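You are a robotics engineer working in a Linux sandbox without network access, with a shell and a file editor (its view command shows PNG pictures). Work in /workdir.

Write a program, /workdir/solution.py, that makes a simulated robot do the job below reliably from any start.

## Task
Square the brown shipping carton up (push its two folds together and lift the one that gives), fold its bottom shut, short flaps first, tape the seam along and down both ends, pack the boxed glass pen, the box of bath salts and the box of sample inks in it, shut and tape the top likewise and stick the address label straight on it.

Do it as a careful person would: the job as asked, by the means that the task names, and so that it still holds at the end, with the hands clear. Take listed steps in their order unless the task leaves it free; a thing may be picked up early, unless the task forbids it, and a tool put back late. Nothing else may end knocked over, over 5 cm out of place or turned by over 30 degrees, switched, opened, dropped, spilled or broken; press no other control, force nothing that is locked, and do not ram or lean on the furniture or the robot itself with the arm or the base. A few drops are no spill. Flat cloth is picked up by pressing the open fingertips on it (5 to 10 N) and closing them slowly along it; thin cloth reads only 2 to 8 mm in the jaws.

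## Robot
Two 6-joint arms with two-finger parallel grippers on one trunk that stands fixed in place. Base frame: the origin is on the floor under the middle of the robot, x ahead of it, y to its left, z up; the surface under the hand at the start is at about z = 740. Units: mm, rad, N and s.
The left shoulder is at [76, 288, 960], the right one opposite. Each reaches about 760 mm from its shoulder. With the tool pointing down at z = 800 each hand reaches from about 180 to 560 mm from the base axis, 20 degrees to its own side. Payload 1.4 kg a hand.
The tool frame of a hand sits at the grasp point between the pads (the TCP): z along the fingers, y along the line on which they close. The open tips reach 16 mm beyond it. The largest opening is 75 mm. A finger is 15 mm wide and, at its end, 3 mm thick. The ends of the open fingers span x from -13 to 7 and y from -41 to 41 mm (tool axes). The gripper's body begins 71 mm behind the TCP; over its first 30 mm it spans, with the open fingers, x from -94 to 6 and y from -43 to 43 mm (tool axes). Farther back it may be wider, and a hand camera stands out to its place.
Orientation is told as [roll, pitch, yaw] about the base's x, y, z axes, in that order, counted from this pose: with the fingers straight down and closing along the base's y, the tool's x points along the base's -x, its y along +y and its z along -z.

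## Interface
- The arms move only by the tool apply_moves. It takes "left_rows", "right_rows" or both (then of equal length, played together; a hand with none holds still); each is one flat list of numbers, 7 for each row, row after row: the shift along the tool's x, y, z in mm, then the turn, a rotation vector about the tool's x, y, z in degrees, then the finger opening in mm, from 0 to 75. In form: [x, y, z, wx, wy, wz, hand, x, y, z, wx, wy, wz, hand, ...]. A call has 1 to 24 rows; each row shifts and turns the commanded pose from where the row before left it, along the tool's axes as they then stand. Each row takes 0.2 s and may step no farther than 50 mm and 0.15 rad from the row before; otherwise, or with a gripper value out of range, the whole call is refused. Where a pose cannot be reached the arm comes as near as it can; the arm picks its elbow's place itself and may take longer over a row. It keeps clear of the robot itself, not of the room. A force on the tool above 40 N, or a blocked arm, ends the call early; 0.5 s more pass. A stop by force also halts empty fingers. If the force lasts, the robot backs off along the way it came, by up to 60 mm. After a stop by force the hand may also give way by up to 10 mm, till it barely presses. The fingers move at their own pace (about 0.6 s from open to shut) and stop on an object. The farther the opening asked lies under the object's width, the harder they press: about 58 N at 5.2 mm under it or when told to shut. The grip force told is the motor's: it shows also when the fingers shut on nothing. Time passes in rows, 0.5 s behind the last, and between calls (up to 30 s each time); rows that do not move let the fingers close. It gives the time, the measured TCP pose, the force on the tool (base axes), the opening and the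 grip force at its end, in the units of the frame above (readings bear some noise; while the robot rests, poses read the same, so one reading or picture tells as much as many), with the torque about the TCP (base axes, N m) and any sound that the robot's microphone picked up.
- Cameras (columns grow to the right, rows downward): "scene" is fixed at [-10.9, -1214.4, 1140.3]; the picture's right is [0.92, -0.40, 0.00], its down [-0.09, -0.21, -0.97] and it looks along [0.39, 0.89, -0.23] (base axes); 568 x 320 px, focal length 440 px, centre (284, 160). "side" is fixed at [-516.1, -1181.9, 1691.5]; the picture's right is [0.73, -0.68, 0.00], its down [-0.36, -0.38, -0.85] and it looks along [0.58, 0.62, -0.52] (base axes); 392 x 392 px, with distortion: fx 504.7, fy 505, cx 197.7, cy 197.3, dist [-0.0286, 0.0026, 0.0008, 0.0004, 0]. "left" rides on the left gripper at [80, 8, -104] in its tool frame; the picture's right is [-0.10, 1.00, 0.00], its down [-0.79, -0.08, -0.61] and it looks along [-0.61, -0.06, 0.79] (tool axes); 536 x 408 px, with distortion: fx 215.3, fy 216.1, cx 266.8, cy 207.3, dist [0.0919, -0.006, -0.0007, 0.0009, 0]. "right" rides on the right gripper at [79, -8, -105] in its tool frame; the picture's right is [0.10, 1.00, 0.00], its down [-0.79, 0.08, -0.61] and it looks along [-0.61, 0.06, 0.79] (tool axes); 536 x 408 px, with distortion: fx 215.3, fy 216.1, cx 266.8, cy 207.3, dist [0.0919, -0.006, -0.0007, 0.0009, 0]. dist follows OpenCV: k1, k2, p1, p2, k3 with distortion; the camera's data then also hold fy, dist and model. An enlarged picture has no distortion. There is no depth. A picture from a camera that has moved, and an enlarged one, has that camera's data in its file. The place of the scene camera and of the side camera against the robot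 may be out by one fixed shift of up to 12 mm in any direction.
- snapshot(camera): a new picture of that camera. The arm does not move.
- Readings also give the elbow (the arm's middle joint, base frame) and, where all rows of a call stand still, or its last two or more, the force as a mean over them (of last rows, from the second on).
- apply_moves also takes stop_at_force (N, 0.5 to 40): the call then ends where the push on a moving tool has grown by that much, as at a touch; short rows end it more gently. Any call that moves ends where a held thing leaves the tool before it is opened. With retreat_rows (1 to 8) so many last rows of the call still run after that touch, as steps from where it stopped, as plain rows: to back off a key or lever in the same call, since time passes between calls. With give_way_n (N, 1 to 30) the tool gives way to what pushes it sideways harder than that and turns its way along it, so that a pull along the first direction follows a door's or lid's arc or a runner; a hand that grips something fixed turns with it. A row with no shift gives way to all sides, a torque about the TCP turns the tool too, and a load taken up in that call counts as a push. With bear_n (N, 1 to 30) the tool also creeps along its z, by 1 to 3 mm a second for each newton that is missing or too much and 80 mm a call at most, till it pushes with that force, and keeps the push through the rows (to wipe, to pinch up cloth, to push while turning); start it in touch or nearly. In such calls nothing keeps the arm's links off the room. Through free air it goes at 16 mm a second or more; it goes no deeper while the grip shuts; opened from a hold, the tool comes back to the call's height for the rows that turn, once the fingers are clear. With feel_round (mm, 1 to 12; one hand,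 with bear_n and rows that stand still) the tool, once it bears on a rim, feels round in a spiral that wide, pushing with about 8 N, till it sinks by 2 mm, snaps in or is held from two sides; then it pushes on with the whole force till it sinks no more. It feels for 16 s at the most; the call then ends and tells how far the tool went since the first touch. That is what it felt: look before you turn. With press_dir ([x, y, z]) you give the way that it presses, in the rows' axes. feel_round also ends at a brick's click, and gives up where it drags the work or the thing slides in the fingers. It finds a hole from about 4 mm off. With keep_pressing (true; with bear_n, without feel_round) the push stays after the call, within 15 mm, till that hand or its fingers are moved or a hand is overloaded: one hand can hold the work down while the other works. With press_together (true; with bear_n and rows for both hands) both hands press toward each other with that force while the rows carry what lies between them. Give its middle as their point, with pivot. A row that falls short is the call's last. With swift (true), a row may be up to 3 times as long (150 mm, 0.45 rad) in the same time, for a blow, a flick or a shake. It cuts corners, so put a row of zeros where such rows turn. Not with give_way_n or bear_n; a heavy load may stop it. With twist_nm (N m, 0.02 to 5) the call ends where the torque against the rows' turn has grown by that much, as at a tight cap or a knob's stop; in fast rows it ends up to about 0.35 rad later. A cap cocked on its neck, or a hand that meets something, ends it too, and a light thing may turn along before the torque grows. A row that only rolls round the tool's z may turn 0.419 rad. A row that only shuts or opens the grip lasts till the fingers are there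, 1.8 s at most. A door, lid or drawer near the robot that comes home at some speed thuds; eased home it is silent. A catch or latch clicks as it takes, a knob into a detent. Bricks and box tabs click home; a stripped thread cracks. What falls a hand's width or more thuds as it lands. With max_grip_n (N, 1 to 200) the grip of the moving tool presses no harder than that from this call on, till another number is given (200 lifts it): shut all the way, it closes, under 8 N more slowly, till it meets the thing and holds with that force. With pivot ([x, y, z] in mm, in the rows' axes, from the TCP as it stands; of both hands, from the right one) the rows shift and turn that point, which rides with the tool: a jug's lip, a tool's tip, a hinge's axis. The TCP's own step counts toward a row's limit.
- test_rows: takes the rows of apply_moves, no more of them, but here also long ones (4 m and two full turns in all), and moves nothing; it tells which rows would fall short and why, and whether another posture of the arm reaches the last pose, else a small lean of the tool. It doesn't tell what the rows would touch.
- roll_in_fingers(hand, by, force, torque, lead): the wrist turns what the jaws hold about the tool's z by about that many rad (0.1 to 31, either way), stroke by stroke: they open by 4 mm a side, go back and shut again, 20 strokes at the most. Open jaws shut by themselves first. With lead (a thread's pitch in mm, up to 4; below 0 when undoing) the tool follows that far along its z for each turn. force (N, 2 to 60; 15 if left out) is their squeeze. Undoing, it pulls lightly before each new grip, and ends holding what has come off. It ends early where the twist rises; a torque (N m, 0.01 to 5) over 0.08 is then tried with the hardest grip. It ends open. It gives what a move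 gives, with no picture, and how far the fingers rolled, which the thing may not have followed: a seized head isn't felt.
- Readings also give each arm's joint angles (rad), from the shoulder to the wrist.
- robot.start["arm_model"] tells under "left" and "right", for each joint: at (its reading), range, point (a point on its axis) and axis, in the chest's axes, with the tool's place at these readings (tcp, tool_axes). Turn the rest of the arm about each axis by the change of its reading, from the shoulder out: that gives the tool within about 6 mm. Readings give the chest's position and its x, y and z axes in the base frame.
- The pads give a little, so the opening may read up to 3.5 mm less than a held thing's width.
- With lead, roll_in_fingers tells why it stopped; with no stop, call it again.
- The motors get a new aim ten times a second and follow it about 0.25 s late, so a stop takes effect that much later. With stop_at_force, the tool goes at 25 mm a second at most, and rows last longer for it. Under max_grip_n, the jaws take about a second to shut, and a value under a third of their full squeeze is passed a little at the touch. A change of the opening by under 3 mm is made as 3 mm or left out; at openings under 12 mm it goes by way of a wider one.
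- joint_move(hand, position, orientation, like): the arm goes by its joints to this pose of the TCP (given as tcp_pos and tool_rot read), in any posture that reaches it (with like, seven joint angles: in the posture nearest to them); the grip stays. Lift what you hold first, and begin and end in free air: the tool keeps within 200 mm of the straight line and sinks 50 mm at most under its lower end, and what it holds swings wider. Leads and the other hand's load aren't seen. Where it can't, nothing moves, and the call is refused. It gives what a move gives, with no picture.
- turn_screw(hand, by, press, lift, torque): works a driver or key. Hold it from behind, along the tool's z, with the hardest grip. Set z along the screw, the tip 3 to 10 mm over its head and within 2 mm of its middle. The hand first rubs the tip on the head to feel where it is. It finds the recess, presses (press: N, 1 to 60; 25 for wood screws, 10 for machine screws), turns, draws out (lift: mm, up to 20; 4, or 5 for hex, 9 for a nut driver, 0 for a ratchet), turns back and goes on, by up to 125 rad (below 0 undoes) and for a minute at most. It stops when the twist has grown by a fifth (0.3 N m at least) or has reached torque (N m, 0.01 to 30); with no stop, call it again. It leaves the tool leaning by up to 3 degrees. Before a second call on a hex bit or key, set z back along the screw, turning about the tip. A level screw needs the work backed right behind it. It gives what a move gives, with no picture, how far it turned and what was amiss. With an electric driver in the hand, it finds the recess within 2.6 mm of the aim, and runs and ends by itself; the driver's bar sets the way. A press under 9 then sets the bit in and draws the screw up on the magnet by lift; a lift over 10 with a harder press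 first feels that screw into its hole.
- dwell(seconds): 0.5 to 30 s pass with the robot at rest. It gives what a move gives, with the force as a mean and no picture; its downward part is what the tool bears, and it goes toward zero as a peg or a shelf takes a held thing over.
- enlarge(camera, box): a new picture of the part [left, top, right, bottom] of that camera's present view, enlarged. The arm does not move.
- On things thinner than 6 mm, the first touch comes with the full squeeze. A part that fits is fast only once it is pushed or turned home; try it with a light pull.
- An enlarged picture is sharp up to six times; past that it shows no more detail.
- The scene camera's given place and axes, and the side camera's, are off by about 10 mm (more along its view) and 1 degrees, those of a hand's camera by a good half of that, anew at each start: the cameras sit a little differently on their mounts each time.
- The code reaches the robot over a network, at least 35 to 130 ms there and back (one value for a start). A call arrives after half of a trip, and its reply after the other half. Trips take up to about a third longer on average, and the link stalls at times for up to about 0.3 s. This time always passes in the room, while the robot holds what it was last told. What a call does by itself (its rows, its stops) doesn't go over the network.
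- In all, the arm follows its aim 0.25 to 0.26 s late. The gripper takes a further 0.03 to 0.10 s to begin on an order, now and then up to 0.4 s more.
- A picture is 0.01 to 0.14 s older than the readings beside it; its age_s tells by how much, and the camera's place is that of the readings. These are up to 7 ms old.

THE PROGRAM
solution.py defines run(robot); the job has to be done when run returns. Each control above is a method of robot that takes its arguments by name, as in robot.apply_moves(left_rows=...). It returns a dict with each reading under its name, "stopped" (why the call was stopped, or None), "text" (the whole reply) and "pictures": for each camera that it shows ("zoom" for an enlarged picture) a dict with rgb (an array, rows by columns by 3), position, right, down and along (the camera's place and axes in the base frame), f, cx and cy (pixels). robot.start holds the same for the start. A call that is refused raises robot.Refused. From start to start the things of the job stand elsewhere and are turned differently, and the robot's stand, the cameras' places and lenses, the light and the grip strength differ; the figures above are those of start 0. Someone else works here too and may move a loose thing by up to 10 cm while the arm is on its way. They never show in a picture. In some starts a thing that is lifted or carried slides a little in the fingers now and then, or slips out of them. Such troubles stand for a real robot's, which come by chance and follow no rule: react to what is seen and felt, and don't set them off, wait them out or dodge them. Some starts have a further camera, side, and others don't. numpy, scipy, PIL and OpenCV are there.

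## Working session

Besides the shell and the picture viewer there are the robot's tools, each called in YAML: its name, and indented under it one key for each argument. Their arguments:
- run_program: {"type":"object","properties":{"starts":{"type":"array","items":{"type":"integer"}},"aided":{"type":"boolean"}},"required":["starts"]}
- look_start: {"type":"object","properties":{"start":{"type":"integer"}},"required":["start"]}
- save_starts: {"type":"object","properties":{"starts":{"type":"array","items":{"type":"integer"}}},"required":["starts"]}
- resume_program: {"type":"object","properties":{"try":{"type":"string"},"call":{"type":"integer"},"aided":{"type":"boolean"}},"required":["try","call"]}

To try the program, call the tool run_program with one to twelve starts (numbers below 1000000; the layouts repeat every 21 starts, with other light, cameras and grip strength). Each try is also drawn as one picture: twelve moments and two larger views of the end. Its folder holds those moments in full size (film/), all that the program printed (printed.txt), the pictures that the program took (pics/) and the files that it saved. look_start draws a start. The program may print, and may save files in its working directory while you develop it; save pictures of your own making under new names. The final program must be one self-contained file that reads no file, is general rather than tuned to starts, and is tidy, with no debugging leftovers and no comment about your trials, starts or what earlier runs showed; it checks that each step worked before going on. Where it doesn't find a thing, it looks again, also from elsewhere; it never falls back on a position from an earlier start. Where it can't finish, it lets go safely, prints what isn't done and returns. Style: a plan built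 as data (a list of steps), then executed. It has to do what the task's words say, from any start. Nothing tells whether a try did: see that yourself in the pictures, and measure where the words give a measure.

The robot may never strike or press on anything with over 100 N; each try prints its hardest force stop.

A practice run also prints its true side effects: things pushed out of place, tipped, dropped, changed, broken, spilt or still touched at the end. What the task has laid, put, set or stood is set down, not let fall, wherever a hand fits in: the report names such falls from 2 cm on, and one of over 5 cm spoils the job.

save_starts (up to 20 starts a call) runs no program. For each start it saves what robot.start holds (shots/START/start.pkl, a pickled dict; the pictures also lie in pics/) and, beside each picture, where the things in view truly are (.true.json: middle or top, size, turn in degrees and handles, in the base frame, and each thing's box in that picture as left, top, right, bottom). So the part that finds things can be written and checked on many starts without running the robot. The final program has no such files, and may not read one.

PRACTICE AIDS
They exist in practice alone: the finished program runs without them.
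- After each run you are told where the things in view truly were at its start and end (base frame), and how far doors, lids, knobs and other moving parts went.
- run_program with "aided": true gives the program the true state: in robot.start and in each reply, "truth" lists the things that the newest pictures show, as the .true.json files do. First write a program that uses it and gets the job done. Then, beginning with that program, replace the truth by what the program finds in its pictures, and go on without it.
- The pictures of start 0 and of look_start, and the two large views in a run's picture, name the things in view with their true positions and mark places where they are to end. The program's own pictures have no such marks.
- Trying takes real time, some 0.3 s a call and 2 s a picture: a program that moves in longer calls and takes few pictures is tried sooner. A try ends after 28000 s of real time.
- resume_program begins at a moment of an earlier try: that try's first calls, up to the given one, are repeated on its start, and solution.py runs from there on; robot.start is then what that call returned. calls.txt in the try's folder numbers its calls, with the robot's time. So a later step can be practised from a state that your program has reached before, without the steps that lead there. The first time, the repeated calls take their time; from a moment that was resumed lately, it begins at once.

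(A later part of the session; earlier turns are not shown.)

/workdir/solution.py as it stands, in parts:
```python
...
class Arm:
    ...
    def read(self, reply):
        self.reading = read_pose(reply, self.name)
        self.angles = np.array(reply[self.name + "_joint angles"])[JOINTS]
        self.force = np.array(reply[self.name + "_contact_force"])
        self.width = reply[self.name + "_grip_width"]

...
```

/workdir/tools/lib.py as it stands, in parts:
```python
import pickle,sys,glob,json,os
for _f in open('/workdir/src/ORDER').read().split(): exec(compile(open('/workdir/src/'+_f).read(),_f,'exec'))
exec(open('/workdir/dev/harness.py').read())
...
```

```bash
cd /workdir && cat dev/aid.py dev/harness.py tools/dry.py
```

```text
# ---- development: logging, checkpoints, truth as a safety net ----
RESUME=None; STOP_AFTER=None; AID=True; JOB=None; PEEK=True
TK={'pen':'pen','bath salts':'bath_salts','inks':'sample_inks','tape gun':'red_tape_gun','label':'address_label'}
def carton_of(t):
    if 'c' in t: return flat(*t['c']['centre'][:2],t['c']['yaw'])
    w=t.get('c_back_wall') or t['c_right_wall']; yaw=heading(-np.array(w['axis']))-90
    T=flat(*w['pivot'][:2],yaw); return T@pose([-265 if 'c_back_wall' in t else -115,0,0])
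def aided(): return bool(TAP.truth) and not globals().get('DRY') and hasattr(JOB,'G')
def tframe(th,like=None):
    t=TAP.truth.get(TK[th.name])
    if t is None: return None
    f=JOB.G@pose(t['centre'],rot(Z,t['yaw']+90*(th.name=='label')))
    if like is not None and th.name!='tape gun' and f[:3,0]@like[:3,0]<0: f=nudged(f,[0,0,180])
    return f
def brief(c): return f"{c.site.round(1).tolist()} up{c.frame[2,2]:.2f} c{c.corner:.1f} "+' '.join(str([int(round(c.flaps[w,e])) for w in WALLS]).replace(' ','') for e in (-1,1))
def _note(self,tag,*more):
    if globals().get('DRY'): return
    rig=JOB.rig; t=TAP.truth.get('address_label')
    log('  .',tag,*[np.round(np.array(m,float),1).tolist() for m in more],*[f"{a.name[0]}{apply(a.tool,TIP)-apply(a.target,TIP)}" for a in rig.arms],'|',brief(truth_carton(G=JOB.G)) if aided() else '',
        *([t['centre'],t['yaw'],t['tilt'],t['foot_top_z']] if t and isinstance(self,Labelling) else []))
    if PEEK and tag in ('arrived','label taken','laid','pinned','dabbed','lowered'):
        for a in rig.arms: rig.look(a)
for _c in (Handling,Taping,Packing,Labelling,Job): _c.note=_note
def record(kind,**d):
    os.makedirs('cases',exist_ok=True); dump(dict(kind=kind,G=getattr(JOB,'G',None),truth=TAP.truth,others={k:v for k,v in JOB.rig.obstacles.items()},table=JOB.sight.table,**d),f'cases/{TAP.n:04d}_{kind}.pkl')
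def wrap_method(cls,name):
    def deco(f):
        real=getattr(cls,name); setattr(cls,name,lambda self,*a,**k: f(real,self,*a,**k))
    return deco
@wrap_method(Sight,'measure')
def _(real,self,guesses,flaps=()):
    n=len(LOOKS); t0=time.process_time()
    if aided() and AID:
        pictures=[self.rig.watch(arm,guesses[0].corners(),(290,400),(40,75)) for arm in self.rig.arms]
        c=self.carton_in(pictures,guesses)
        if c: c.flaps.update({flap:flap_angle(pictures,c,flap) for flap in flaps})
    else:
        try: c=real(self,guesses,flaps)
        except Trouble: c=None
    t=truth_carton(G=JOB.G) if aided() else None
    record('carton',looks=LOOKS[n:],guesses=guesses,flaps=flaps,found=c,true=t)
    log('  seen',c and brief(c),f'cpu{time.process_time()-t0:.0f}')
    if t is not None:
        ok=c is not None and c.up==t.up and np.abs(c.site-t.site).max()<8 and abs(c.corner-t.corner)<4 and max(abs(c.flaps[k]-t.flaps[k]) for k in t.flaps)<8
        log('  true',brief(t),'' if ok else 'BAD')
        if not ok and AID: c=t.at(t.site) if abs(t.frame[2,2]-t.up)<.02 else t
    if c is None: raise Trouble('the carton is not found')
    return c
def _against_truth(self,thing,what):
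    f=tframe(thing,thing.frame) if aided() else None
    if f is None: return log('  '+what,thing.name,thing.frame[:2,3],round(heading(thing.frame[:,0])))
    d=inv(f)@thing.frame; bad=np.linalg.norm(d[:2,3])>9 or abs(heading(d[:,0]))>6
    log('  '+what,thing.name,thing.frame[:2,3],round(heading(thing.frame[:,0])),'err',d[:3,3],round(heading(d[:,0]),1),'tilt',TAP.truth[TK[thing.name]]['tilt'],'BAD'*int(bad))
    if bad and AID and TAP.truth[TK[thing.name]]['n']==TAP.n: self.place(thing,thing.lying(*f[:2,3],heading(f[:,0])))
@wrap_method(Sight,'search')
def _(real,self,thing,pictures=()):
    n=len(LOOKS); before=thing.frame
    try: real(self,thing,pictures)
    except Trouble:
        log('  search FAILED',thing.name)
        if not (aided() and AID): raise
        f=tframe(thing); self.place(thing,thing.lying(*f[:2,3],heading(f[:,0])))
    record('search',looks=[p.n for p in pictures]+LOOKS[n:],name=thing.name,before=before,found=thing.frame); _against_truth(self,thing,'search')
@wrap_method(Sight,'relook')
def _(real,self,arm,thing):
    n=len(LOOKS); before=thing.frame; r=real(self,arm,thing)
    record('relook',looks=LOOKS[n:n+1],name=thing.name,before=before,found=thing.frame); _against_truth(self,thing,f'relook {int(r)}'); return r
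@wrap_method(Sight,'grasp_of')
def _(real,self,arm,thing):
    n=len(LOOKS); g=real(self,arm,thing); d=thing.grasp@inv(g); record('grasp',looks=LOOKS[n:],name=thing.name,before=thing.grasp,found=g)
    t=TAP.truth.get(TK[thing.name]) if aided() else None
    log('  grasp',thing.name,'unseen' if g is thing.grasp else '',d[:3,3],np.degrees(logm(d[:3,:3])),'w',arm.width,*(['true-old',apply(JOB.G,t['centre'])-(arm.tool@inv(thing.grasp))[:3,3],'true-new',apply(JOB.G,t['centre'])-(arm.tool@inv(g))[:3,3],t['tilt']] if t else []))
    if t and AID and np.linalg.norm(apply(JOB.G,t['centre'])-(arm.tool@inv(g))[:3,3])>np.linalg.norm(apply(JOB.G,t['centre'])-(arm.tool@inv(thing.grasp))[:3,3])+4: log('  grasp BAD'); return thing.grasp
    return g
@wrap_method(Sight,'taped')
def _(real,self,carton):
    n=len(LOOKS); r=real(self,carton); record('taped',looks=LOOKS[n:],carton=carton,found=r); log('  taped',r); return r or (aided() and AID)
@wrap_method(Sight,'inside')
def _(real,self,arm,thing,carton):
    n=len(LOOKS); r=real(self,arm,thing,carton); record('inside',looks=LOOKS[n:],carton=carton,name=thing.name,before=thing.frame,found=r)
    f=tframe(thing) if aided() else None
    if f is None: log('  inside',thing.name,r); return r
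    d=inv(floor_of(truth_carton(G=JOB.G)))@f; log('  inside',thing.name,r,d[:3,3],round(wrap(heading(d[:,0]),180)),TAP.truth[TK[thing.name]]['tilt'])
    return (np.abs(d[:2,3]).max()<75 and d[2,3]<100) if AID else r
@wrap_method(Job,'survey')
def _(real,self):
    self.G=self.calibration.carton@inv(carton_of(TAP.truth)) if TAP.truth else np.eye(4)
    log('  calib',self.calibration.place,*[a.errors[:11] for a in self.rig.arms]); real(self)
    log('  table',self.sight.table[:2,3],round(heading(self.sight.table[:,0]),1),'board',self.rig.obstacles['room'][0].frame[:2,3])
@wrap_method(Job,'choose_sites')
def _(real,self):
    real(self); log('  sites',{k:v.tolist() for k,v in self.sites.items()})
@wrap_method(Job,'labelled')
def _(real,self):
    r=real(self)
    if self.label_laid: log('  labelled',r,TAP.truth.get('address_label'))
    return r
_print0=print
def print(*a,**k):
    if 'file' not in k and 'TAP' in globals(): log('PRINT',*a)
    _print0(*a,**k)
_work0=work
def work(job,step):
    k=(PLAN+TIDYING).index(step); log('STEP',k,step.name); t0=time.process_time(); ok=_work0(job,step)
    log('  end',ok,f'cpu{time.process_time()-t0:.0f}'); job.next=k+1
    if k>=2: job.calibration.views=[]
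    if ok and k>=2 and not globals().get('DRY'): checkpoint(job,f's{k+1}')
    if (not ok and STOP_ON_FAIL) or k==STOP_AFTER: raise StopIteration
    return ok
STOP_ON_FAIL=True
_run0=run; _Job0=Job.__init__
def run(robot):
    global JOB
    job=begin(robot,RESUME)
    def init(self,robot):
        global JOB
        JOB=self
        if job: vars(self).update(vars(job))
        else: _Job0(self,robot)
    Job.__init__=init
    if job:
        _w=globals()['work']; globals()['work']=lambda j,s: (PLAN+TIDYING).index(s)<job.next or _w(j,s)
    try: _run0(TAP)
    except StopIteration: print('stopped after step',JOB.next-1)
    except Exception: print(traceback.format_exc()[-900:])
# ---- development harness (never part of the final program) ----
import pickle, os, sys, time, traceback, io
np.set_printoptions(suppress=True, linewidth=220, precision=1)
class _P(pickle.Pickler):
    def persistent_id(self, o):
        if isinstance(o, type) and globals().get(o.__name__) is o and o.__module__ == __name__: return ('cls', o.__name__)
        if isinstance(o, Tap): return ('tap', '')
    def reducer_override(self, o):
        c = type(o)
        if globals().get(c.__name__) is c and c.__module__ == __name__ and not isinstance(o, BaseException):
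            d = dict(o.__dict__)
            if c is Picture:
                d = {k: v for k, v in d.items() if k not in ('colour','tint','warmth','likes','brightness')}; d['rgb'] = cv2.imencode('.png', d['rgb'].astype(np.uint8))[1]
            return object.__new__, (c,), d
        return NotImplemented
class _U(pickle.Unpickler):
    def persistent_load(self, p): return globals()[p[1]] if p[0] == 'cls' else globals().get('TAP')
def _fix(self, d):
    self.__dict__.update(d); self.rgb = (self.rgb if self.rgb.ndim == 3 else cv2.imdecode(self.rgb, 1)).astype(np.float32); self.likes = {}
Picture.__setstate__ = _fix
def dump(o, f):
    with open(f, 'wb') as h: _P(h).dump(o)
def load(f):
    with open(f, 'rb') as h: return _U(h).load()
SHORT = lambda n: n.replace('brown shipping carton', 'c').replace(' flap', '').replace('box of ', '').replace('boxed glass ', '').replace(' ', '_')
class Tap:
    def __init__(s, robot):
        s.time = 0; s.robot = robot; s.start = robot.start; s.Refused = robot.Refused; s.n = 0; s.truth = {}; s.log = []; s.see(robot.start); s.verbose = True; s.heard_ = []; s.heard = []
    def see(s, r):
        for t in r.get('truth') or []: s.truth[SHORT(t['name'])] = dict(t, n=s.n)
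    def __getattr__(s, name):
        def f(**kw):
            r = getattr(s.robot, name)(**kw); s.n += 1; s.see(r)
            extra = [l for l in r['text'].split('\n') if l and not l.startswith(('time', 'left_', 'right_', 'chest', 'left joints', 'right joints', 'taken', 'stops so far', 'stopped in')) and 'of its own' not in l]
            s.heard = getattr(s,'heard_',[]); s.heard_ = s.heard = s.heard + [e for e in extra if 'heard' in e]
            s.time = r.get('time', getattr(s, 'time', 0))
            if (extra and not globals().get('DRY')) or r['stopped']: log('  >>', r['stopped'] or '', [e[:200] for e in extra])
            return r
        return f
def log(*a):
    with open('log.txt', 'a') as h: print(TAP.n, f'{TAP.time:.0f}s', *a, file=h)
def hinges():
    t = TAP.truth; g = lambda k: ('%4.0f' % t[k]['now'] + ('' if t[k]['n'] == TAP.n else '?')) if k in t else '   -'
    c = t.get('c', {})
    return 'walls' + g('c_right_wall') + g('c_back_wall') + g('c_left_wall') + ' bot(l,r,f,b)' + ''.join(g(f'c_{k}_bottom') for k in ('left', 'right', 'front', 'back')) + ' top' + ''.join(g(f'c_{k}_top') for k in ('left', 'right', 'front', 'back')) + f" c{c.get('centre')} yaw {c.get('yaw')} tilt {c.get('tilt')}" + ('' if c.get('n') == TAP.n else '?')
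def show(*arms, tag=''):
    for a in arms:
        print(TAP.n, tag, a.name[0], 'tip', apply(a.tool, TIP), 'err', apply(a.tool, TIP) - apply(a.target, TIP), 'dq', np.degrees(a.q - a.goal), 'F', a.force, 'w', a.width)
def scene(name, cam='scene', at=None, span=500):
    p = Picture(TAP.start['pictures'][cam]) if cam in TAP.start.get('pictures', {}) else TAP.cams[cam]
    if at is None: d = TAP.snapshot(camera=cam)['pictures'][cam]
    else:
        c = apply(inv(p.read), at); u, v = p.project(c)[0]; hh = min(p.focal[0] * span / 2 / c[2], p.height / 2); hw = min(hh * p.width / p.height, p.width / 2)
        u = np.clip(u, hw, p.width - hw); v = np.clip(v, hh, p.height - hh)
        d = TAP.enlarge(camera=cam, box=[int(u - hw), int(v - hh), int(u + hw), int(v + hh)])['pictures']['zoom']
    cv2.imwrite(f'v{TAP.n:04d}_{name}.png', d['rgb'][..., ::-1])
def checkpoint(job, name):
    dump(dict(job=job, n=TAP.n, truth=TAP.truth, cams=TAP.cams), f'ck_{TAP.n:04d}_{name}.pkl'); log('CHECKPOINT', name)
def begin(robot, resume=None):
    global TAP
    TAP = Tap(robot)
    if resume:
        import glob
        d = load(sorted(glob.glob('/workdir/runs/' + resume))[-1]); TAP.n = d['n']; TAP.truth = d['truth']; TAP.cams = d['cams']; TAP.see(robot.start)
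        d['job'].rig.heard=''
        return d['job']
    TAP.cams = {c: Picture(p) for c, p in robot.start['pictures'].items()}
def draw(im, pic, segs, col, scale=1):
    for a, b in segs:
        P = np.linspace(a, b, 10); P = P[P[:, 2] > 10]
        if len(P) > 1: cv2.polylines(im, [(((pic.project(P) + .5) * scale - .5) * 16).round().astype(np.int32)], False, col, 1, cv2.LINE_AA, 4)
def sheet(tiles, cols, out='/tmp/m.png'):
    h = max(t.shape[0] for t in tiles); w = max(t.shape[1] for t in tiles)
    M = np.zeros((h * ((len(tiles) + cols - 1) // cols), w * cols, 3), np.uint8)
    for k, t in enumerate(tiles): M[k // cols * h:k // cols * h + t.shape[0], k % cols * w:k % cols * w + t.shape[1]] = t
    cv2.imwrite(out, M[..., ::-1])
def truth_carton(t=None, G=np.eye(4)):
    t = t or TAP.truth; parts = {k: v for k, v in t.items() if k.startswith('c_') and 'now' in v}
    newest = max(v.get('n', 0) for v in parts.values()); fresh = {k: v for k, v in parts.items() if v.get('n', 0) == newest}
    ws = [(v.get('n', 0), v['now'] if 'back' not in k else 180 - v['now']) for k, v in parts.items() if k.endswith('wall')]
    c = Carton(np.eye(4), max(ws)[1] if ws else 2.0)
    for (w, e) in c.flaps:
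        k = f"c_{w}_{'top' if e > 0 else 'bottom'}"
        if k in parts: c.flaps[w, e] = parts[k]['now']
    P = c.panels(); A, B = [], []
    for k, v in fresh.items():
        _, w, kind = k.split('_')
        if kind == 'wall': A.append(P[w].frame[:3, 3]); B.append(v['centre'])
        else:
            e = 1 if kind == 'top' else -1
            A += [P[w, e].frame[:3, 3], c.flap(w, e)[:3, 3]]; B += [v['centre'], v['pivot']]
    A, B = np.array(A), np.array(B, float); r = Rotation.align_vectors(B - B.mean(0), A - A.mean(0))[0].as_matrix()
    c.frame = pose(B.mean(0) - r @ A.mean(0), r); c.misfit = np.abs(apply(c.frame, A) - B).max(); c.frame = G @ c.frame
    return c
def describe(c):
    f = c.frame
    return f"at {f[:3,3]} x {f[:3,0].round(2).tolist()} z {f[:3,2].round(2).tolist()} corner {c.corner:.1f} bot(f,r,b,l) {np.array([c.flaps[w,-1] for w in WALLS])} top {np.array([c.flaps[w,1] for w in WALLS])}"
WHY=[False]; _plan=Rig.plan
def _plan_why(self,arm,layers,costs=0.0,links=None,touched=None,others=None,room=5.0,**scene):
    w=_plan(self,arm,layers,costs,links,touched,others,room,**scene)
    if w is None and WHY[0]:
        layers=np.asarray(layers); cs=np.broadcast_to(costs,layers.shape[:2]); out=[]
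        for k,l in enumerate(layers):
            qs,sl=arm.chain.inverse(l); ok=(sl>0)&np.isfinite(cs[k])
            if not ok.any(): out.append(f'{k}:reach({np.degrees(sl[np.isfinite(cs[k])].max()):.0f})'); continue
            kw=dict(other=None if others is None else others[k],touched=touched[k] if touched else (),**scene); f=self.clearance(arm,qs[ok],**kw)
            if f.max()<room:
                q=qs[ok][f.argmax()]; names=[n for n in list(self.obstacles)+['table','arm'] if self.clearance(arm,q,**{**kw,'ignore':(*kw.get('ignore',()),n)})[0]>f.max()+1e-6]
                if self.clearance(arm,q,**{**kw,'touched':()})[0]>f.max()+1e-6: names.append('touched')
                out.append(f'{k}:{f.max():.0f}{names or "body"}')
        (print if WHY[0]=='print' else log)('  no plan',arm.name,len(layers),'layers:',' '.join(out) or 'no chain')
    return w
Rig.plan=_plan_why

_call0=Rig.call; TRACE=[]
def _call_traced(self,name,**k):
    t0=time.time(); r=_call0(self,name,**k)
    if 'TAP' in globals() and not globals().get('DRY'):
        fr=[f.name for f in traceback.extract_stack()[:-1] if f.filename.endswith('solution.py') and f.name not in('play','run','call')]
        with open('trace.txt','a') as h:
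            print(TAP.n,f"{r.get('time',0):.0f}s +{time.time()-t0:.1f}",'>'.join(fr[-3:]),*[f"| {a.name[0]} {apply(a.tool,TIP).round().astype(int)} e{apply(a.tool,TIP)-apply(a.target,TIP)} {gap(a.tool,a.target)[1]:.1f}d L{np.degrees(np.abs(a.lead).max()):.1f} F{a.force.round().astype(int)} w{a.width:.0f}" for a in self.arms if a.name+'_rows' in k or k.get('camera')==a.name],r['stopped'] or '',file=h)
    return r
Rig.call=_call_traced
_look0=Rig.look; LOOKS=[]
def _look_saved(self,arm,*a,**k):
    p=_look0(self,arm,*a,**k)
    if 'TAP' in globals() and not globals().get('DRY'):
        fr=[f.name for f in traceback.extract_stack()[:-1] if f.filename.endswith('solution.py') and f.name not in('run','watch','<listcomp>')]
        p.n=TAP.n; p.tag='>'.join(fr[-3:]); p.truth={k:v for k,v in TAP.truth.items() if v['n']==TAP.n}; os.makedirs('looks',exist_ok=True); a,p.arm=p.arm,p.arm.name; dump(p,f'looks/{TAP.n:04d}.pkl'); p.arm=a; LOOKS.append(TAP.n)
    return p
Rig.look=_look_saved
"""dry run of solution.py (dev build) on an ideal robot with stubbed sight: python3 tools/dry.py START [why]"""
import sys,pickle,os,glob,time,json
os.environ['OMP_NUM_THREADS']=os.environ['OPENBLAS_NUM_THREADS']='1'
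import numpy as np
N=int(sys.argv[1]); os.makedirs(f'/tmp/dry/{N}',exist_ok=True); os.chdir(f'/tmp/dry/{N}'); open('log.txt','w')
exec(compile(open('/workdir/solution.py').read(),'solution.py','exec'))
TRUE={SHORT(t['name']):t for f in glob.glob(f'/workdir/shots/{N}/pics/*.true.json') for t in json.load(open(f))['things']}
ROOM=json.load(open('/workdir/tools/rooms.json'))[str(N)]
SWEPT=[]
class Dry:
    class Refused(Exception): pass
    def __init__(s,n): s.start=pickle.load(open(f'/workdir/shots/{n}/start.pkl','rb')); s.start.pop('truth',None); s.t=0
    def reply(s):
        r=dict(stopped=None,text='heard: rip, snap',time=s.t)
        for a in JOB.rig.arms:
            m=a.goal-np.radians(a.errors[:6]); m=m-a.sag(m); T=a.motors.forward(m); j=np.zeros(7); j[JOINTS]=m
            r.update({a.name+'_tcp_pos':T[:3,3],a.name+'_tool_rot':Rotation.from_matrix(T[:3,:3]@DOWN.T).as_euler('xyz'),a.name+'_joint angles':j,a.name+'_contact_force':np.zeros(3),a.name+'_torque':np.zeros(3),a.name+'_grip_width':a.grip or (TAKING[0].width if TAKING else JOB.carrying.loads[a].width if a in JOB.carrying.loads else 0)})
            c,rad=a.balls(a.goal); low=c[0,:,2]-rad<TABLE+70; SWEPT.append((getattr(JOB,'next',0),a.name,c[0][low],rad[low]))
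        return r
    def apply_moves(s,**k): s.t+=.5+.2*len(k.get('left_rows') or k.get('right_rows'))/7; return s.reply()
    def joint_move(s,**k): return s.reply()
    def dwell(s,seconds): s.t+=seconds; return s.reply()
    def snapshot(s,camera): return dict(stopped=None,text='',pictures={camera:s.start['pictures'][camera]})
TAKING=[]
@wrap_method(Carrying,'take')
def _(real,self,arm,thing,grasp):
    TAKING[:]=[thing]; log('  take',arm.name,thing.name,thing.frame[:2,3],round(heading(thing.frame[:,0])),'tool z',(thing.frame@grasp)[:3,2].round(2).tolist())
    try: real(self,arm,thing,grasp)
    finally: TAKING.clear()
@wrap_method(Carrying,'set_down')
def _(real,self,arm,frame): log('  put',frame[:2,3],round(heading(frame[:,0]))); real(self,arm,frame)
@wrap_method(Rig,'watch')
def _(real,self,arm,points,*a):
    p=real(self,arm,points,*a); s=p.shows(points).mean()
    if s<.95: log('  poor view',arm.name,round(s,2),a)
    return p
Job.mounts_found=lambda s:True; Job.calibrated=lambda s:True
def _survey(self):
    del self.rig.obstacles["unseen"]
    self.G=np.eye(4); TAP.truth.update(TRUE); self.sight.table=table=flat(ROOM['edge'],ROOM['left']-1300,0); board=flat(*ROOM['board'],0)
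    for th in [self.label,self.gun,*self.goods.values()]:
        f=tframe(th); self.sight.place(th,th.lying(*f[:2,3],heading(f[:,0])))
    self.rig.obstacles['room']=room_boxes(table,board); self.hands.place_carton(lying_carton(carton_of(TRUE),2))
Job.survey=_survey
RNG=np.random.default_rng(N)
def _measure(self,guesses,flaps=()):
    for arm in self.rig.arms: self.rig.watch(arm,guesses[0].corners(),(290,400),(40,75))
    c=guesses[0]; c=c.at(c.site+RNG.normal(0,[4,4,1.5])); log('  seen',brief(c)); return c
Sight.measure=_measure; Sight.relook=lambda s,a,t:True; Sight.grasp_of=lambda s,a,t:t.grasp; Sight.inside=lambda *a:True
_taped=Sight.taped; Sight.taped=lambda s,c:(_taped(s,c),True)[1]
found_near=lambda th,ps,f,r:f
record=lambda *a,**k:None
if len(sys.argv)>2: WHY[0]=True
DRY=True; t0=time.time(); d=Dry(N); run(d); print(N,'dry: robot s',round(d.t),'cpu s',round(time.time()-t0)); pickle.dump((SWEPT,JOB.sites),open('swept.pkl','wb'))
```

```bash
cd /workdir && cat > build.sh <<'E'
#!/bin/bash
# build.sh [extra files...]: sources + harness + extras -> solution.py ; no extras = final program
cd /workdir
python3 - "$@" <<'P'
import sys,re
parts=[open('src/'+f).read().strip('\n') for f in open('src/ORDER').read().split()]
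if len(sys.argv)>1: parts+=[open(f).read().strip('\n') for f in ['dev/harness.py']+sys.argv[1:]]
s='\n\n\n'.join(parts)+'\n'
if len(sys.argv)==1: s=re.sub(r'\n *self\.note\(.*','',s)
compile(s,'solution.py','exec'); open('solution.py','w').write(s)
P
E
echo "STOP_AFTER=2" > exp/stop2.py && ./build.sh dev/aid.py exp/stop2.py && python3 -c "import solution" && python3 -m pyflakes solution.py 2>&1 | head; nproc; free -m; df -h /workdir | tail -1; du -sh runs
```

```text
python3.13: No module named pyflakes
2
               total        used        free      shared  buff/cache   available
Mem:            3984         384        3478          13         343        3600
Swap:              0           0           0
/dev/vda        252G  3.8G   78G   5% /
1.5G	runs
```

run_program:
  starts: [0,1,2,3,4,5]
  aided: true

```text
start 0: the program ran to its end; ended at 84 s after 47 calls; force stops 0; side effects: none; picture: runs/057_start0/film.png
truly, at the start (base frame, mm): brown shipping carton middle [401.0, -168.0, 742.0], turned -86.0 degrees; boxed glass pen middle [242.0, 63.0, 756.0], turned -83.0 degrees; brown shipping carton inside top [352.0, -172.0, 818.0], turned -86.0 degrees; box of bath salts middle [381.0, 147.0, 760.0], turned -46.0 degrees; box of sample inks middle [416.0, 22.0, 762.0], turned 27.0 degrees; address label middle [534.0, 62.0, 815.0], turned -78.0 degrees; brown shipping carton back bottom flap middle [319.0, -325.0, 751.0], turned to 0.0 degrees (shut 90.0, open 0.0); brown shipping carton back wall middle [413.0, -317.0, 751.0], turned to 178.0 degrees (shut 90.0, open 0.0); brown shipping carton front bottom flap middle [308.0, -175.0, 742.0], turned to 0.0 degrees (shut 90.0, open 0.0); brown shipping carton right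 bottom flap middle [326.0, -364.0, 744.0], turned to -0.0 degrees (shut 90.0, open 0.0); brown shipping carton left bottom flap middle [308.0, -135.0, 748.0], turned to 0.0 degrees (shut 90.0, open 0.0); brown shipping carton right wall middle [416.0, -357.0, 744.0], turned to 2.0 degrees (shut 90.0, open 0.0); brown shipping carton left wall middle [398.0, -128.0, 748.0], turned to 2.0 degrees (shut 90.0, open 0.0); brown shipping carton back top flap middle [506.0, -310.0, 751.0], turned to 0.0 degrees (shut 90.0, open 0.0); brown shipping carton front top flap middle [495.0, -161.0, 742.0], turned to 0.0 degrees (shut 90.0, open 0.0); brown shipping carton right top flap middle [506.0, -350.0, 744.0], turned to -0.0 degrees (shut 90.0, open 0.0)
truly, at the end (base frame, mm): brown shipping carton middle [401.0, -168.0, 742.0], turned -86.0 degrees; boxed glass pen middle [242.0, 63.0, 756.0], turned -83.0 degrees; brown shipping carton inside top [352.0, -172.0, 818.0], turned -86.0 degrees; box of bath salts middle [381.0, 147.0, 760.0], turned -46.0 degrees; box of sample inks middle [416.0, 22.0, 762.0], turned 27.0 degrees; address label middle [534.0, 62.0, 815.0], turned -78.0 degrees; red tape gun middle [402.0, -633.0, 769.0], turned 5.0 degrees; brown shipping carton left wall middle [398.0, -128.0, 748.0], turned to 2.0 degrees (shut 90.0, open 0.0); brown shipping carton left bottom flap middle [308.0, -135.0, 748.0], turned to 0.0 degrees (shut 90.0, open 0.0); label feeder middle [560.0, 68.0, 777.0], turned -78.0 degrees; brown shipping carton left top flap middle [488.0, -121.0, 748.0], turned to 0.0 degrees (shut 90.0, open 0.0); brown shipping carton front bottom flap middle [308.0, -175.0, 742.0], turned to 0.0 degrees (shut 90.0, open 0.0); brown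 shipping carton right wall middle [416.0, -357.0, 744.0], turned to 2.0 degrees (shut 90.0, open 0.0); brown shipping carton front top flap middle [495.0, -161.0, 742.0], turned to 0.0 degrees (shut 90.0, open 0.0); brown shipping carton right bottom flap middle [326.0, -364.0, 744.0], turned to -0.0 degrees (shut 90.0, open 0.0); brown shipping carton back wall middle [413.0, -317.0, 751.0], turned to 178.0 degrees (shut 90.0, open 0.0)
truly, parts that move: brown shipping carton back bottom flap turns from 90 (shut) to 0 (open) degrees: 0 at the start, 0 to 0 on the way, 0 at the end; brown shipping carton back wall turns from 90 (shut) to 0 (open) degrees: 178 at the start, 178 to 178 on the way, 178 at the end; brown shipping carton front bottom flap turns from 90 (shut) to 0 (open) degrees: 0 at the start, 0 to 0 on the way, 0 at the end; brown shipping carton right bottom flap turns from 90 (shut) to 0 (open) degrees: -0 at the start, -0 to -0 on the way, -0 at the end; brown shipping carton left bottom flap turns from 90 (shut) to 0 (open) degrees: 0 at the start, 0 to 0 on the way, 0 at the end; brown shipping carton right wall turns from 90 (shut) to 0 (open) degrees: 2 at the start, 2 to 2 on the way, 2 at the end; brown shipping carton left wall turns from 90 (shut) to 0 (open) degrees: 2 at the start, 2 to 2 on the way, 2 at the end; brown shipping carton back top flap turns from 90 (shut) to 0 (open) degrees: 0 at the start, 0 to 0 on the way, 0 at the end
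stopped after step 2

start 1: the program ran to its end; ended at 110 s after 51 calls; force stops 0; side effects: none; picture: runs/057_start1/film.png
truly, at the start (base frame, mm): brown shipping carton middle [493.0, -267.0, 742.0], turned -90.0 degrees; boxed glass pen middle [414.0, 174.0, 756.0], turned -82.0 degrees; brown shipping carton inside top [443.0, -267.0, 818.0], turned -90.0 degrees; box of bath salts middle [540.0, 165.0, 760.0], turned 107.0 degrees; box of sample inks middle [438.0, -63.0, 762.0], turned 173.0 degrees; address label middle [650.0, 15.0, 815.0], turned -82.0 degrees; brown shipping carton left bottom flap middle [403.0, -226.0, 748.0], turned to 0.0 degrees (shut 90.0, open 0.0); brown shipping carton front bottom flap middle [399.0, -266.0, 742.0], turned to 0.0 degrees (shut 90.0, open 0.0); brown shipping carton left wall middle [493.0, -227.0, 748.0], turned to 2.0 degrees (shut 90.0, open 0.0); brown shipping carton back bottom flap middle [398.0, -416.0, 751.0], turned to 0.0 degrees (shut 90.0, open 0.0); brown shipping carton left top flap middle [583.0, -227.0, 748.0], turned to 0.0 degrees (shut 90.0, open 0.0); brown shipping carton right bottom flap middle [402.0, -456.0, 744.0], turned to -0.0 degrees (shut 90.0, open 0.0); brown shipping carton back wall middle [492.0, -417.0, 751.0], turned to 178.0 degrees (shut 90.0, open 0.0); label feeder middle [675.0, 18.0, 777.0], turned -82.0 degrees; brown shipping carton front top flap middle [587.0, -267.0, 742.0], turned to 0.0 degrees (shut 90.0, open 0.0); brown shipping carton right wall middle [492.0, -457.0, 744.0], turned to 2.0 degrees (shut 90.0, open 0.0)
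truly, at the end (base frame, mm): brown shipping carton middle [493.0, -267.0, 742.0], turned -90.0 degrees; boxed glass pen middle [414.0, 174.0, 756.0], turned -82.0 degrees; brown shipping carton inside top [443.0, -267.0, 818.0], turned -90.0 degrees; box of bath salts middle [540.0, 165.0, 760.0], turned 107.0 degrees; box of sample inks middle [438.0, -63.0, 762.0], turned 173.0 degrees; address label middle [650.0, 15.0, 815.0], turned -82.0 degrees; brown shipping carton back bottom flap middle [398.0, -416.0, 751.0], turned to 0.0 degrees (shut 90.0, open 0.0); brown shipping carton right bottom flap middle [402.0, -456.0, 744.0], turned to -0.0 degrees (shut 90.0, open 0.0); brown shipping carton back wall middle [492.0, -417.0, 751.0], turned to 178.0 degrees (shut 90.0, open 0.0); brown shipping carton right wall middle [492.0, -457.0, 744.0], turned to 2.0 degrees (shut 90.0, open 0.0); brown shipping carton back top flap middle [586.0, -417.0, 751.0], turned to 0.0 degrees (shut 90.0, open 0.0); brown shipping carton front bottom flap middle [399.0, -266.0, 742.0], turned to 0.0 degrees (shut 90.0, open 0.0); brown shipping carton left bottom flap middle [403.0, -226.0, 748.0], turned to 0.0 degrees (shut 90.0, open 0.0); label feeder middle [675.0, 18.0, 777.0], turned -82.0 degrees; brown shipping carton left wall middle [493.0, -227.0, 748.0], turned to 2.0 degrees (shut 90.0, open 0.0); red tape gun middle [482.0, -642.0, 769.0], turned 13.0 degrees
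truly, parts that move: brown shipping carton left bottom flap turns from 90 (shut) to 0 (open) degrees: 0 at the start, 0 to 0 on the way, 0 at the end; brown shipping carton front bottom flap turns from 90 (shut) to 0 (open) degrees: 0 at the start, 0 to 0 on the way, 0 at the end; brown shipping carton left wall turns from 90 (shut) to 0 (open) degrees: 2 at the start, 2 to 2 on the way, 2 at the end; brown shipping carton back bottom flap turns from 90 (shut) to 0 (open) degrees: 0 at the start, 0 to 0 on the way, 0 at the end; brown shipping carton left top flap turns from 90 (shut) to 0 (open) degrees: 0 at the start, 0 to 0 on the way, 0 at the end; brown shipping carton right bottom flap turns from 90 (shut) to 0 (open) degrees: -0 at the start, -0 to -0 on the way, -0 at the end; brown shipping carton back wall turns from 90 (shut) to 0 (open) degrees: 178 at the start, 178 to 178 on the way, 178 at the end; brown shipping carton front top flap turns from 90 (shut) to 0 (open) degrees: 0 at the start, 0 to 0 on the way, 0 at the end
stopped after step 2

start 2: the program ran to its end; ended at 102 s after 50 calls; force stops 0; side effects: none; picture: runs/057_start2/film.png
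truly, at the start (base frame, mm): brown shipping carton middle [435.0, -143.0, 742.0], turned -103.0 degrees; boxed glass pen middle [244.0, 52.0, 756.0], turned -89.0 degrees; brown shipping carton inside top [387.0, -132.0, 818.0], turned -103.0 degrees; box of bath salts middle [368.0, 183.0, 760.0], turned 29.0 degrees; box of sample inks middle [393.0, 74.0, 762.0], turned -153.0 degrees; address label middle [499.0, 68.0, 815.0], turned -99.0 degrees; brown shipping carton front bottom flap middle [344.0, -123.0, 742.0], turned to 0.0 degrees (shut 90.0, open 0.0); brown shipping carton back bottom flap middle [311.0, -269.0, 751.0], turned to 0.0 degrees (shut 90.0, open 0.0); brown shipping carton left bottom flap middle [356.0, -85.0, 748.0], turned to 0.0 degrees (shut 90.0, open 0.0); brown shipping carton back wall middle [403.0, -289.0, 751.0], turned to 178.0 degrees (shut 90.0, open 0.0); brown shipping carton left wall middle [444.0, -104.0, 748.0], turned to 2.0 degrees (shut 90.0, open 0.0); brown shipping carton right bottom flap middle [306.0, -309.0, 744.0], turned to -0.0 degrees (shut 90.0, open 0.0); brown shipping carton right wall middle [394.0, -329.0, 744.0], turned to 2.0 degrees (shut 90.0, open 0.0); brown shipping carton front top flap middle [527.0, -163.0, 742.0], turned to 0.0 degrees (shut 90.0, open 0.0); brown shipping carton back top flap middle [494.0, -310.0, 751.0], turned to 0.0 degrees (shut 90.0, open 0.0); brown shipping carton left top flap middle [532.0, -123.0, 748.0], turned to 0.0 degrees (shut 90.0, open 0.0)
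truly, at the end (base frame, mm): brown shipping carton middle [435.0, -143.0, 742.0], turned -103.0 degrees; boxed glass pen middle [244.0, 52.0, 756.0], turned -89.0 degrees; brown shipping carton inside top [387.0, -132.0, 818.0], turned -103.0 degrees; box of bath salts middle [368.0, 183.0, 760.0], turned 29.0 degrees; box of sample inks middle [393.0, 74.0, 762.0], turned -153.0 degrees; address label middle [499.0, 68.0, 815.0], turned -99.0 degrees; label feeder middle [524.0, 64.0, 777.0], turned -99.0 degrees; red tape gun middle [416.0, -599.0, 769.0], turned -1.0 degrees; brown shipping carton right top flap middle [482.0, -348.0, 744.0], turned to -0.0 degrees (shut 90.0, open 0.0); brown shipping carton back top flap middle [494.0, -310.0, 751.0], turned to 0.0 degrees (shut 90.0, open 0.0); brown shipping carton right wall middle [394.0, -329.0, 744.0], turned to 2.0 degrees (shut 90.0, open 0.0); brown shipping carton back wall middle [403.0, -289.0, 751.0], turned to 178.0 degrees (shut 90.0, open 0.0); leaflet middle [692.0, -317.0, 873.0], turned -88.0 degrees; brown shipping carton right bottom flap middle [306.0, -309.0, 744.0], turned to -0.0 degrees (shut 90.0, open 0.0); brown shipping carton back bottom flap middle [311.0, -269.0, 751.0], turned to 0.0 degrees (shut 90.0, open 0.0); brown shipping carton left bottom flap middle [356.0, -85.0, 748.0], turned to 0.0 degrees (shut 90.0, open 0.0)
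truly, parts that move: brown shipping carton front bottom flap turns from 90 (shut) to 0 (open) degrees: 0 at the start, 0 to 0 on the way, 0 at the end; brown shipping carton back bottom flap turns from 90 (shut) to 0 (open) degrees: 0 at the start, 0 to 0 on the way, 0 at the end; brown shipping carton left bottom flap turns from 90 (shut) to 0 (open) degrees: 0 at the start, 0 to 0 on the way, 0 at the end; brown shipping carton back wall turns from 90 (shut) to 0 (open) degrees: 178 at the start, 178 to 178 on the way, 178 at the end; brown shipping carton left wall turns from 90 (shut) to 0 (open) degrees: 2 at the start, 2 to 2 on the way, 2 at the end; brown shipping carton right bottom flap turns from 90 (shut) to 0 (open) degrees: -0 at the start, -0 to -0 on the way, -0 at the end; brown shipping carton right wall turns from 90 (shut) to 0 (open) degrees: 2 at the start, 2 to 2 on the way, 2 at the end; brown shipping carton front top flap turns from 90 (shut) to 0 (open) degrees: 0 at the start, 0 to 0 on the way, 0 at the end
stopped after step 2

start 3: the program ran to its end; ended at 120 s after 55 calls; force stops 0; side effects: none; picture: runs/057_start3/film.png
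truly, at the start (base frame, mm): boxed glass pen middle [348.0, 189.0, 756.0], turned -84.0 degrees; brown shipping carton inside top [477.0, -71.0, 818.0], turned -98.0 degrees; box of bath salts middle [451.0, 241.0, 760.0], turned 109.0 degrees; box of sample inks middle [539.0, 208.0, 762.0], turned 90.0 degrees; address label middle [657.0, 123.0, 815.0], turned -100.0 degrees; brown shipping carton back bottom flap middle [414.0, -214.0, 751.0], turned to 0.0 degrees (shut 90.0, open 0.0); brown shipping carton front bottom flap middle [433.0, -65.0, 742.0], turned to 0.0 degrees (shut 90.0, open 0.0); brown shipping carton left bottom flap middle [442.0, -26.0, 748.0], turned to 0.0 degrees (shut 90.0, open 0.0); brown shipping carton back wall middle [507.0, -226.0, 751.0], turned to 178.0 degrees (shut 90.0, open 0.0); brown shipping carton left wall middle [531.0, -38.0, 748.0], turned to 2.0 degrees (shut 90.0, open 0.0); brown shipping carton back top flap middle [600.0, -238.0, 751.0], turned to 0.0 degrees (shut 90.0, open 0.0); brown shipping carton front top flap middle [619.0, -90.0, 742.0], turned to 0.0 degrees (shut 90.0, open 0.0); brown shipping carton left top flap middle [621.0, -49.0, 748.0], turned to 0.0 degrees (shut 90.0, open 0.0); label feeder middle [682.0, 119.0, 777.0], turned -100.0 degrees
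truly, at the end (base frame, mm): boxed glass pen middle [348.0, 189.0, 756.0], turned -84.0 degrees; brown shipping carton inside top [477.0, -71.0, 818.0], turned -98.0 degrees; box of bath salts middle [451.0, 241.0, 760.0], turned 109.0 degrees; box of sample inks middle [539.0, 208.0, 762.0], turned 90.0 degrees; address label middle [657.0, 123.0, 815.0], turned -100.0 degrees; brown shipping carton left bottom flap middle [442.0, -26.0, 748.0], turned to 0.0 degrees (shut 90.0, open 0.0); brown shipping carton front bottom flap middle [433.0, -65.0, 742.0], turned to 0.0 degrees (shut 90.0, open 0.0); brown shipping carton left wall middle [531.0, -38.0, 748.0], turned to 2.0 degrees (shut 90.0, open 0.0); brown shipping carton left top flap middle [621.0, -49.0, 748.0], turned to 0.0 degrees (shut 90.0, open 0.0); red tape gun middle [497.0, -537.0, 769.0], turned -1.0 degrees; brown shipping carton front top flap middle [619.0, -90.0, 742.0], turned to 0.0 degrees (shut 90.0, open 0.0); brown shipping carton back bottom flap middle [414.0, -214.0, 751.0], turned to 0.0 degrees (shut 90.0, open 0.0); label feeder middle [682.0, 119.0, 777.0], turned -100.0 degrees; brown shipping carton back wall middle [507.0, -226.0, 751.0], turned to 178.0 degrees (shut 90.0, open 0.0); brown shipping carton right bottom flap middle [412.0, -254.0, 744.0], turned to -0.0 degrees (shut 90.0, open 0.0); brown shipping carton right wall middle [501.0, -266.0, 744.0], turned to 2.0 degrees (shut 90.0, open 0.0)
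truly, parts that move: brown shipping carton back bottom flap turns from 90 (shut) to 0 (open) degrees: 0 at the start, 0 to 0 on the way, 0 at the end; brown shipping carton front bottom flap turns from 90 (shut) to 0 (open) degrees: 0 at the start, 0 to 0 on the way, 0 at the end; brown shipping carton left bottom flap turns from 90 (shut) to 0 (open) degrees: 0 at the start, 0 to 0 on the way, 0 at the end; brown shipping carton back wall turns from 90 (shut) to 0 (open) degrees: 178 at the start, 178 to 178 on the way, 178 at the end; brown shipping carton left wall turns from 90 (shut) to 0 (open) degrees: 2 at the start, 2 to 2 on the way, 2 at the end; brown shipping carton back top flap turns from 90 (shut) to 0 (open) degrees: 0 at the start, 0 to 0 on the way, 0 at the end; brown shipping carton front top flap turns from 90 (shut) to 0 (open) degrees: 0 at the start, 0 to 0 on the way, 0 at the end; brown shipping carton left top flap turns from 90 (shut) to 0 (open) degrees: 0 at the start, 0 to 0 on the way, 0 at the end
stopped after step 2

start 4: the program ran to its end; ended at 95 s after 51 calls; force stops 0; side effects: none; picture: runs/057_start4/film.png
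truly, at the start (base frame, mm): brown shipping carton middle [353.0, -154.0, 742.0], turned -77.0 degrees; boxed glass pen middle [313.0, 116.0, 756.0], turned 73.0 degrees; brown shipping carton inside top [305.0, -165.0, 818.0], turned -77.0 degrees; box of bath salts middle [478.0, 219.0, 760.0], turned -14.0 degrees; box of sample inks middle [436.0, 91.0, 762.0], turned -161.0 degrees; address label middle [581.0, 65.0, 815.0], turned -85.0 degrees; brown shipping carton left wall middle [344.0, -115.0, 748.0], turned to 2.0 degrees (shut 90.0, open 0.0); brown shipping carton front bottom flap middle [262.0, -175.0, 742.0], turned to 0.0 degrees (shut 90.0, open 0.0); brown shipping carton back wall middle [386.0, -301.0, 751.0], turned to 178.0 degrees (shut 90.0, open 0.0); brown shipping carton left bottom flap middle [257.0, -135.0, 748.0], turned to 0.0 degrees (shut 90.0, open 0.0); brown shipping carton back bottom flap middle [295.0, -321.0, 751.0], turned to 0.0 degrees (shut 90.0, open 0.0); brown shipping carton front top flap middle [445.0, -134.0, 742.0], turned to 0.0 degrees (shut 90.0, open 0.0); brown shipping carton left top flap middle [432.0, -95.0, 748.0], turned to 0.0 degrees (shut 90.0, open 0.0); brown shipping carton right wall middle [395.0, -340.0, 744.0], turned to 2.0 degrees (shut 90.0, open 0.0); brown shipping carton back top flap middle [478.0, -280.0, 751.0], turned to 0.0 degrees (shut 90.0, open 0.0); brown shipping carton right bottom flap middle [307.0, -359.0, 744.0], turned to -0.0 degrees (shut 90.0, open 0.0)
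truly, at the end (base frame, mm): brown shipping carton middle [353.0, -154.0, 742.0], turned -77.0 degrees; boxed glass pen middle [313.0, 116.0, 756.0], turned 73.0 degrees; brown shipping carton inside top [305.0, -165.0, 818.0], turned -77.0 degrees; box of bath salts middle [478.0, 219.0, 760.0], turned -14.0 degrees; box of sample inks middle [436.0, 91.0, 762.0], turned -161.0 degrees; address label middle [581.0, 65.0, 815.0], turned -85.0 degrees; label feeder middle [607.0, 67.0, 777.0], turned -85.0 degrees; brown shipping carton right wall middle [395.0, -340.0, 744.0], turned to 2.0 degrees (shut 90.0, open 0.0); brown shipping carton right bottom flap middle [307.0, -359.0, 744.0], turned to -0.0 degrees (shut 90.0, open 0.0); red tape gun middle [532.0, -566.0, 769.0], turned 26.0 degrees; brown shipping carton back wall middle [386.0, -301.0, 751.0], turned to 178.0 degrees (shut 90.0, open 0.0); brown shipping carton right top flap middle [483.0, -320.0, 744.0], turned to -0.0 degrees (shut 90.0, open 0.0); brown shipping carton back bottom flap middle [295.0, -321.0, 751.0], turned to 0.0 degrees (shut 90.0, open 0.0); brown shipping carton back top flap middle [478.0, -280.0, 751.0], turned to 0.0 degrees (shut 90.0, open 0.0); brown shipping carton left top flap middle [432.0, -95.0, 748.0], turned to 0.0 degrees (shut 90.0, open 0.0); brown shipping carton left wall middle [344.0, -115.0, 748.0], turned to 2.0 degrees (shut 90.0, open 0.0)
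truly, parts that move: brown shipping carton left wall turns from 90 (shut) to 0 (open) degrees: 2 at the start, 2 to 2 on the way, 2 at the end; brown shipping carton front bottom flap turns from 90 (shut) to 0 (open) degrees: 0 at the start, 0 to 0 on the way, 0 at the end; brown shipping carton back wall turns from 90 (shut) to 0 (open) degrees: 178 at the start, 178 to 178 on the way, 178 at the end; brown shipping carton left bottom flap turns from 90 (shut) to 0 (open) degrees: 0 at the start, 0 to 0 on the way, 0 at the end; brown shipping carton back bottom flap turns from 90 (shut) to 0 (open) degrees: 0 at the start, 0 to 0 on the way, 0 at the end; brown shipping carton front top flap turns from 90 (shut) to 0 (open) degrees: 0 at the start, 0 to 0 on the way, 0 at the end; brown shipping carton left top flap turns from 90 (shut) to 0 (open) degrees: 0 at the start, 0 to 0 on the way, 0 at the end; brown shipping carton right wall turns from 90 (shut) to 0 (open) degrees: 2 at the start, 2 to 2 on the way, 2 at the end
stopped after step 2

start 5: the program ran to its end; ended at 12 s after 22 calls; force stops 0; side effects: none; picture: runs/057_start5/film.png
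truly, at the start (base frame, mm): brown shipping carton middle [441.0, -193.0, 742.0], turned -90.0 degrees; boxed glass pen middle [455.0, 187.0, 756.0], turned 81.0 degrees; brown shipping carton inside top [391.0, -193.0, 818.0], turned -90.0 degrees; box of bath salts middle [607.0, 89.0, 760.0], turned 140.0 degrees; box of sample inks middle [484.0, -17.0, 762.0], turned 144.0 degrees; address label middle [646.0, -72.0, 815.0], turned -80.0 degrees; brown shipping carton left bottom flap middle [351.0, -153.0, 748.0], turned to 0.0 degrees (shut 90.0, open 0.0); brown shipping carton front bottom flap middle [347.0, -193.0, 742.0], turned to 0.0 degrees (shut 90.0, open 0.0); brown shipping carton left wall middle [441.0, -153.0, 748.0], turned to 2.0 degrees (shut 90.0, open 0.0); brown shipping carton back bottom flap middle [346.0, -343.0, 751.0], turned to 0.0 degrees (shut 90.0, open 0.0); brown shipping carton back wall middle [440.0, -343.0, 751.0], turned to 178.0 degrees (shut 90.0, open 0.0); brown shipping carton right bottom flap middle [350.0, -383.0, 744.0], turned to -0.0 degrees (shut 90.0, open 0.0); brown shipping carton left top flap middle [531.0, -153.0, 748.0], turned to 0.0 degrees (shut 90.0, open 0.0); brown shipping carton front top flap middle [534.0, -194.0, 742.0], turned to 0.0 degrees (shut 90.0, open 0.0); brown shipping carton right wall middle [440.0, -383.0, 744.0], turned to 2.0 degrees (shut 90.0, open 0.0); brown shipping carton back top flap middle [534.0, -343.0, 751.0], turned to 0.0 degrees (shut 90.0, open 0.0)
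truly, at the end (base frame, mm): brown shipping carton middle [441.0, -193.0, 742.0], turned -90.0 degrees; boxed glass pen middle [455.0, 187.0, 756.0], turned 81.0 degrees; brown shipping carton inside top [391.0, -193.0, 818.0], turned -90.0 degrees; box of bath salts middle [607.0, 89.0, 760.0], turned 140.0 degrees; box of sample inks middle [484.0, -17.0, 762.0], turned 144.0 degrees; address label middle [646.0, -72.0, 815.0], turned -80.0 degrees; brown shipping carton left bottom flap middle [351.0, -153.0, 748.0], turned to 0.0 degrees (shut 90.0, open 0.0); brown shipping carton front bottom flap middle [347.0, -193.0, 742.0], turned to 0.0 degrees (shut 90.0, open 0.0); brown shipping carton left wall middle [441.0, -153.0, 748.0], turned to 2.0 degrees (shut 90.0, open 0.0); brown shipping carton back bottom flap middle [346.0, -343.0, 751.0], turned to 0.0 degrees (shut 90.0, open 0.0); brown shipping carton right bottom flap middle [350.0, -383.0, 744.0], turned to -0.0 degrees (shut 90.0, open 0.0); brown shipping carton left top flap middle [531.0, -153.0, 748.0], turned to 0.0 degrees (shut 90.0, open 0.0); brown shipping carton back wall middle [440.0, -343.0, 751.0], turned to 178.0 degrees (shut 90.0, open 0.0); brown shipping carton front top flap middle [534.0, -194.0, 742.0], turned to 0.0 degrees (shut 90.0, open 0.0); brown shipping carton right wall middle [440.0, -383.0, 744.0], turned to 2.0 degrees (shut 90.0, open 0.0); brown shipping carton back top flap middle [534.0, -343.0, 751.0], turned to 0.0 degrees (shut 90.0, open 0.0)
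truly, parts that move: brown shipping carton left bottom flap turns from 90 (shut) to 0 (open) degrees: 0 at the start, 0 to 0 on the way, 0 at the end; brown shipping carton front bottom flap turns from 90 (shut) to 0 (open) degrees: 0 at the start, 0 to 0 on the way, 0 at the end; brown shipping carton left wall turns from 90 (shut) to 0 (open) degrees: 2 at the start, 2 to 2 on the way, 2 at the end; brown shipping carton back bottom flap turns from 90 (shut) to 0 (open) degrees: 0 at the start, 0 to 0 on the way, 0 at the end; brown shipping carton back wall turns from 90 (shut) to 0 (open) degrees: 178 at the start, 178 to 178 on the way, 178 at the end; brown shipping carton right bottom flap turns from 90 (shut) to 0 (open) degrees: -0 at the start, -0 to -0 on the way, -0 at the end; brown shipping carton left top flap turns from 90 (shut) to 0 (open) degrees: 0 at the start, 0 to 0 on the way, 0 at the end; brown shipping carton front top flap turns from 90 (shut) to 0 (open) degrees: 0 at the start, 0 to 0 on the way, 0 at the end
stopped after step 0
```

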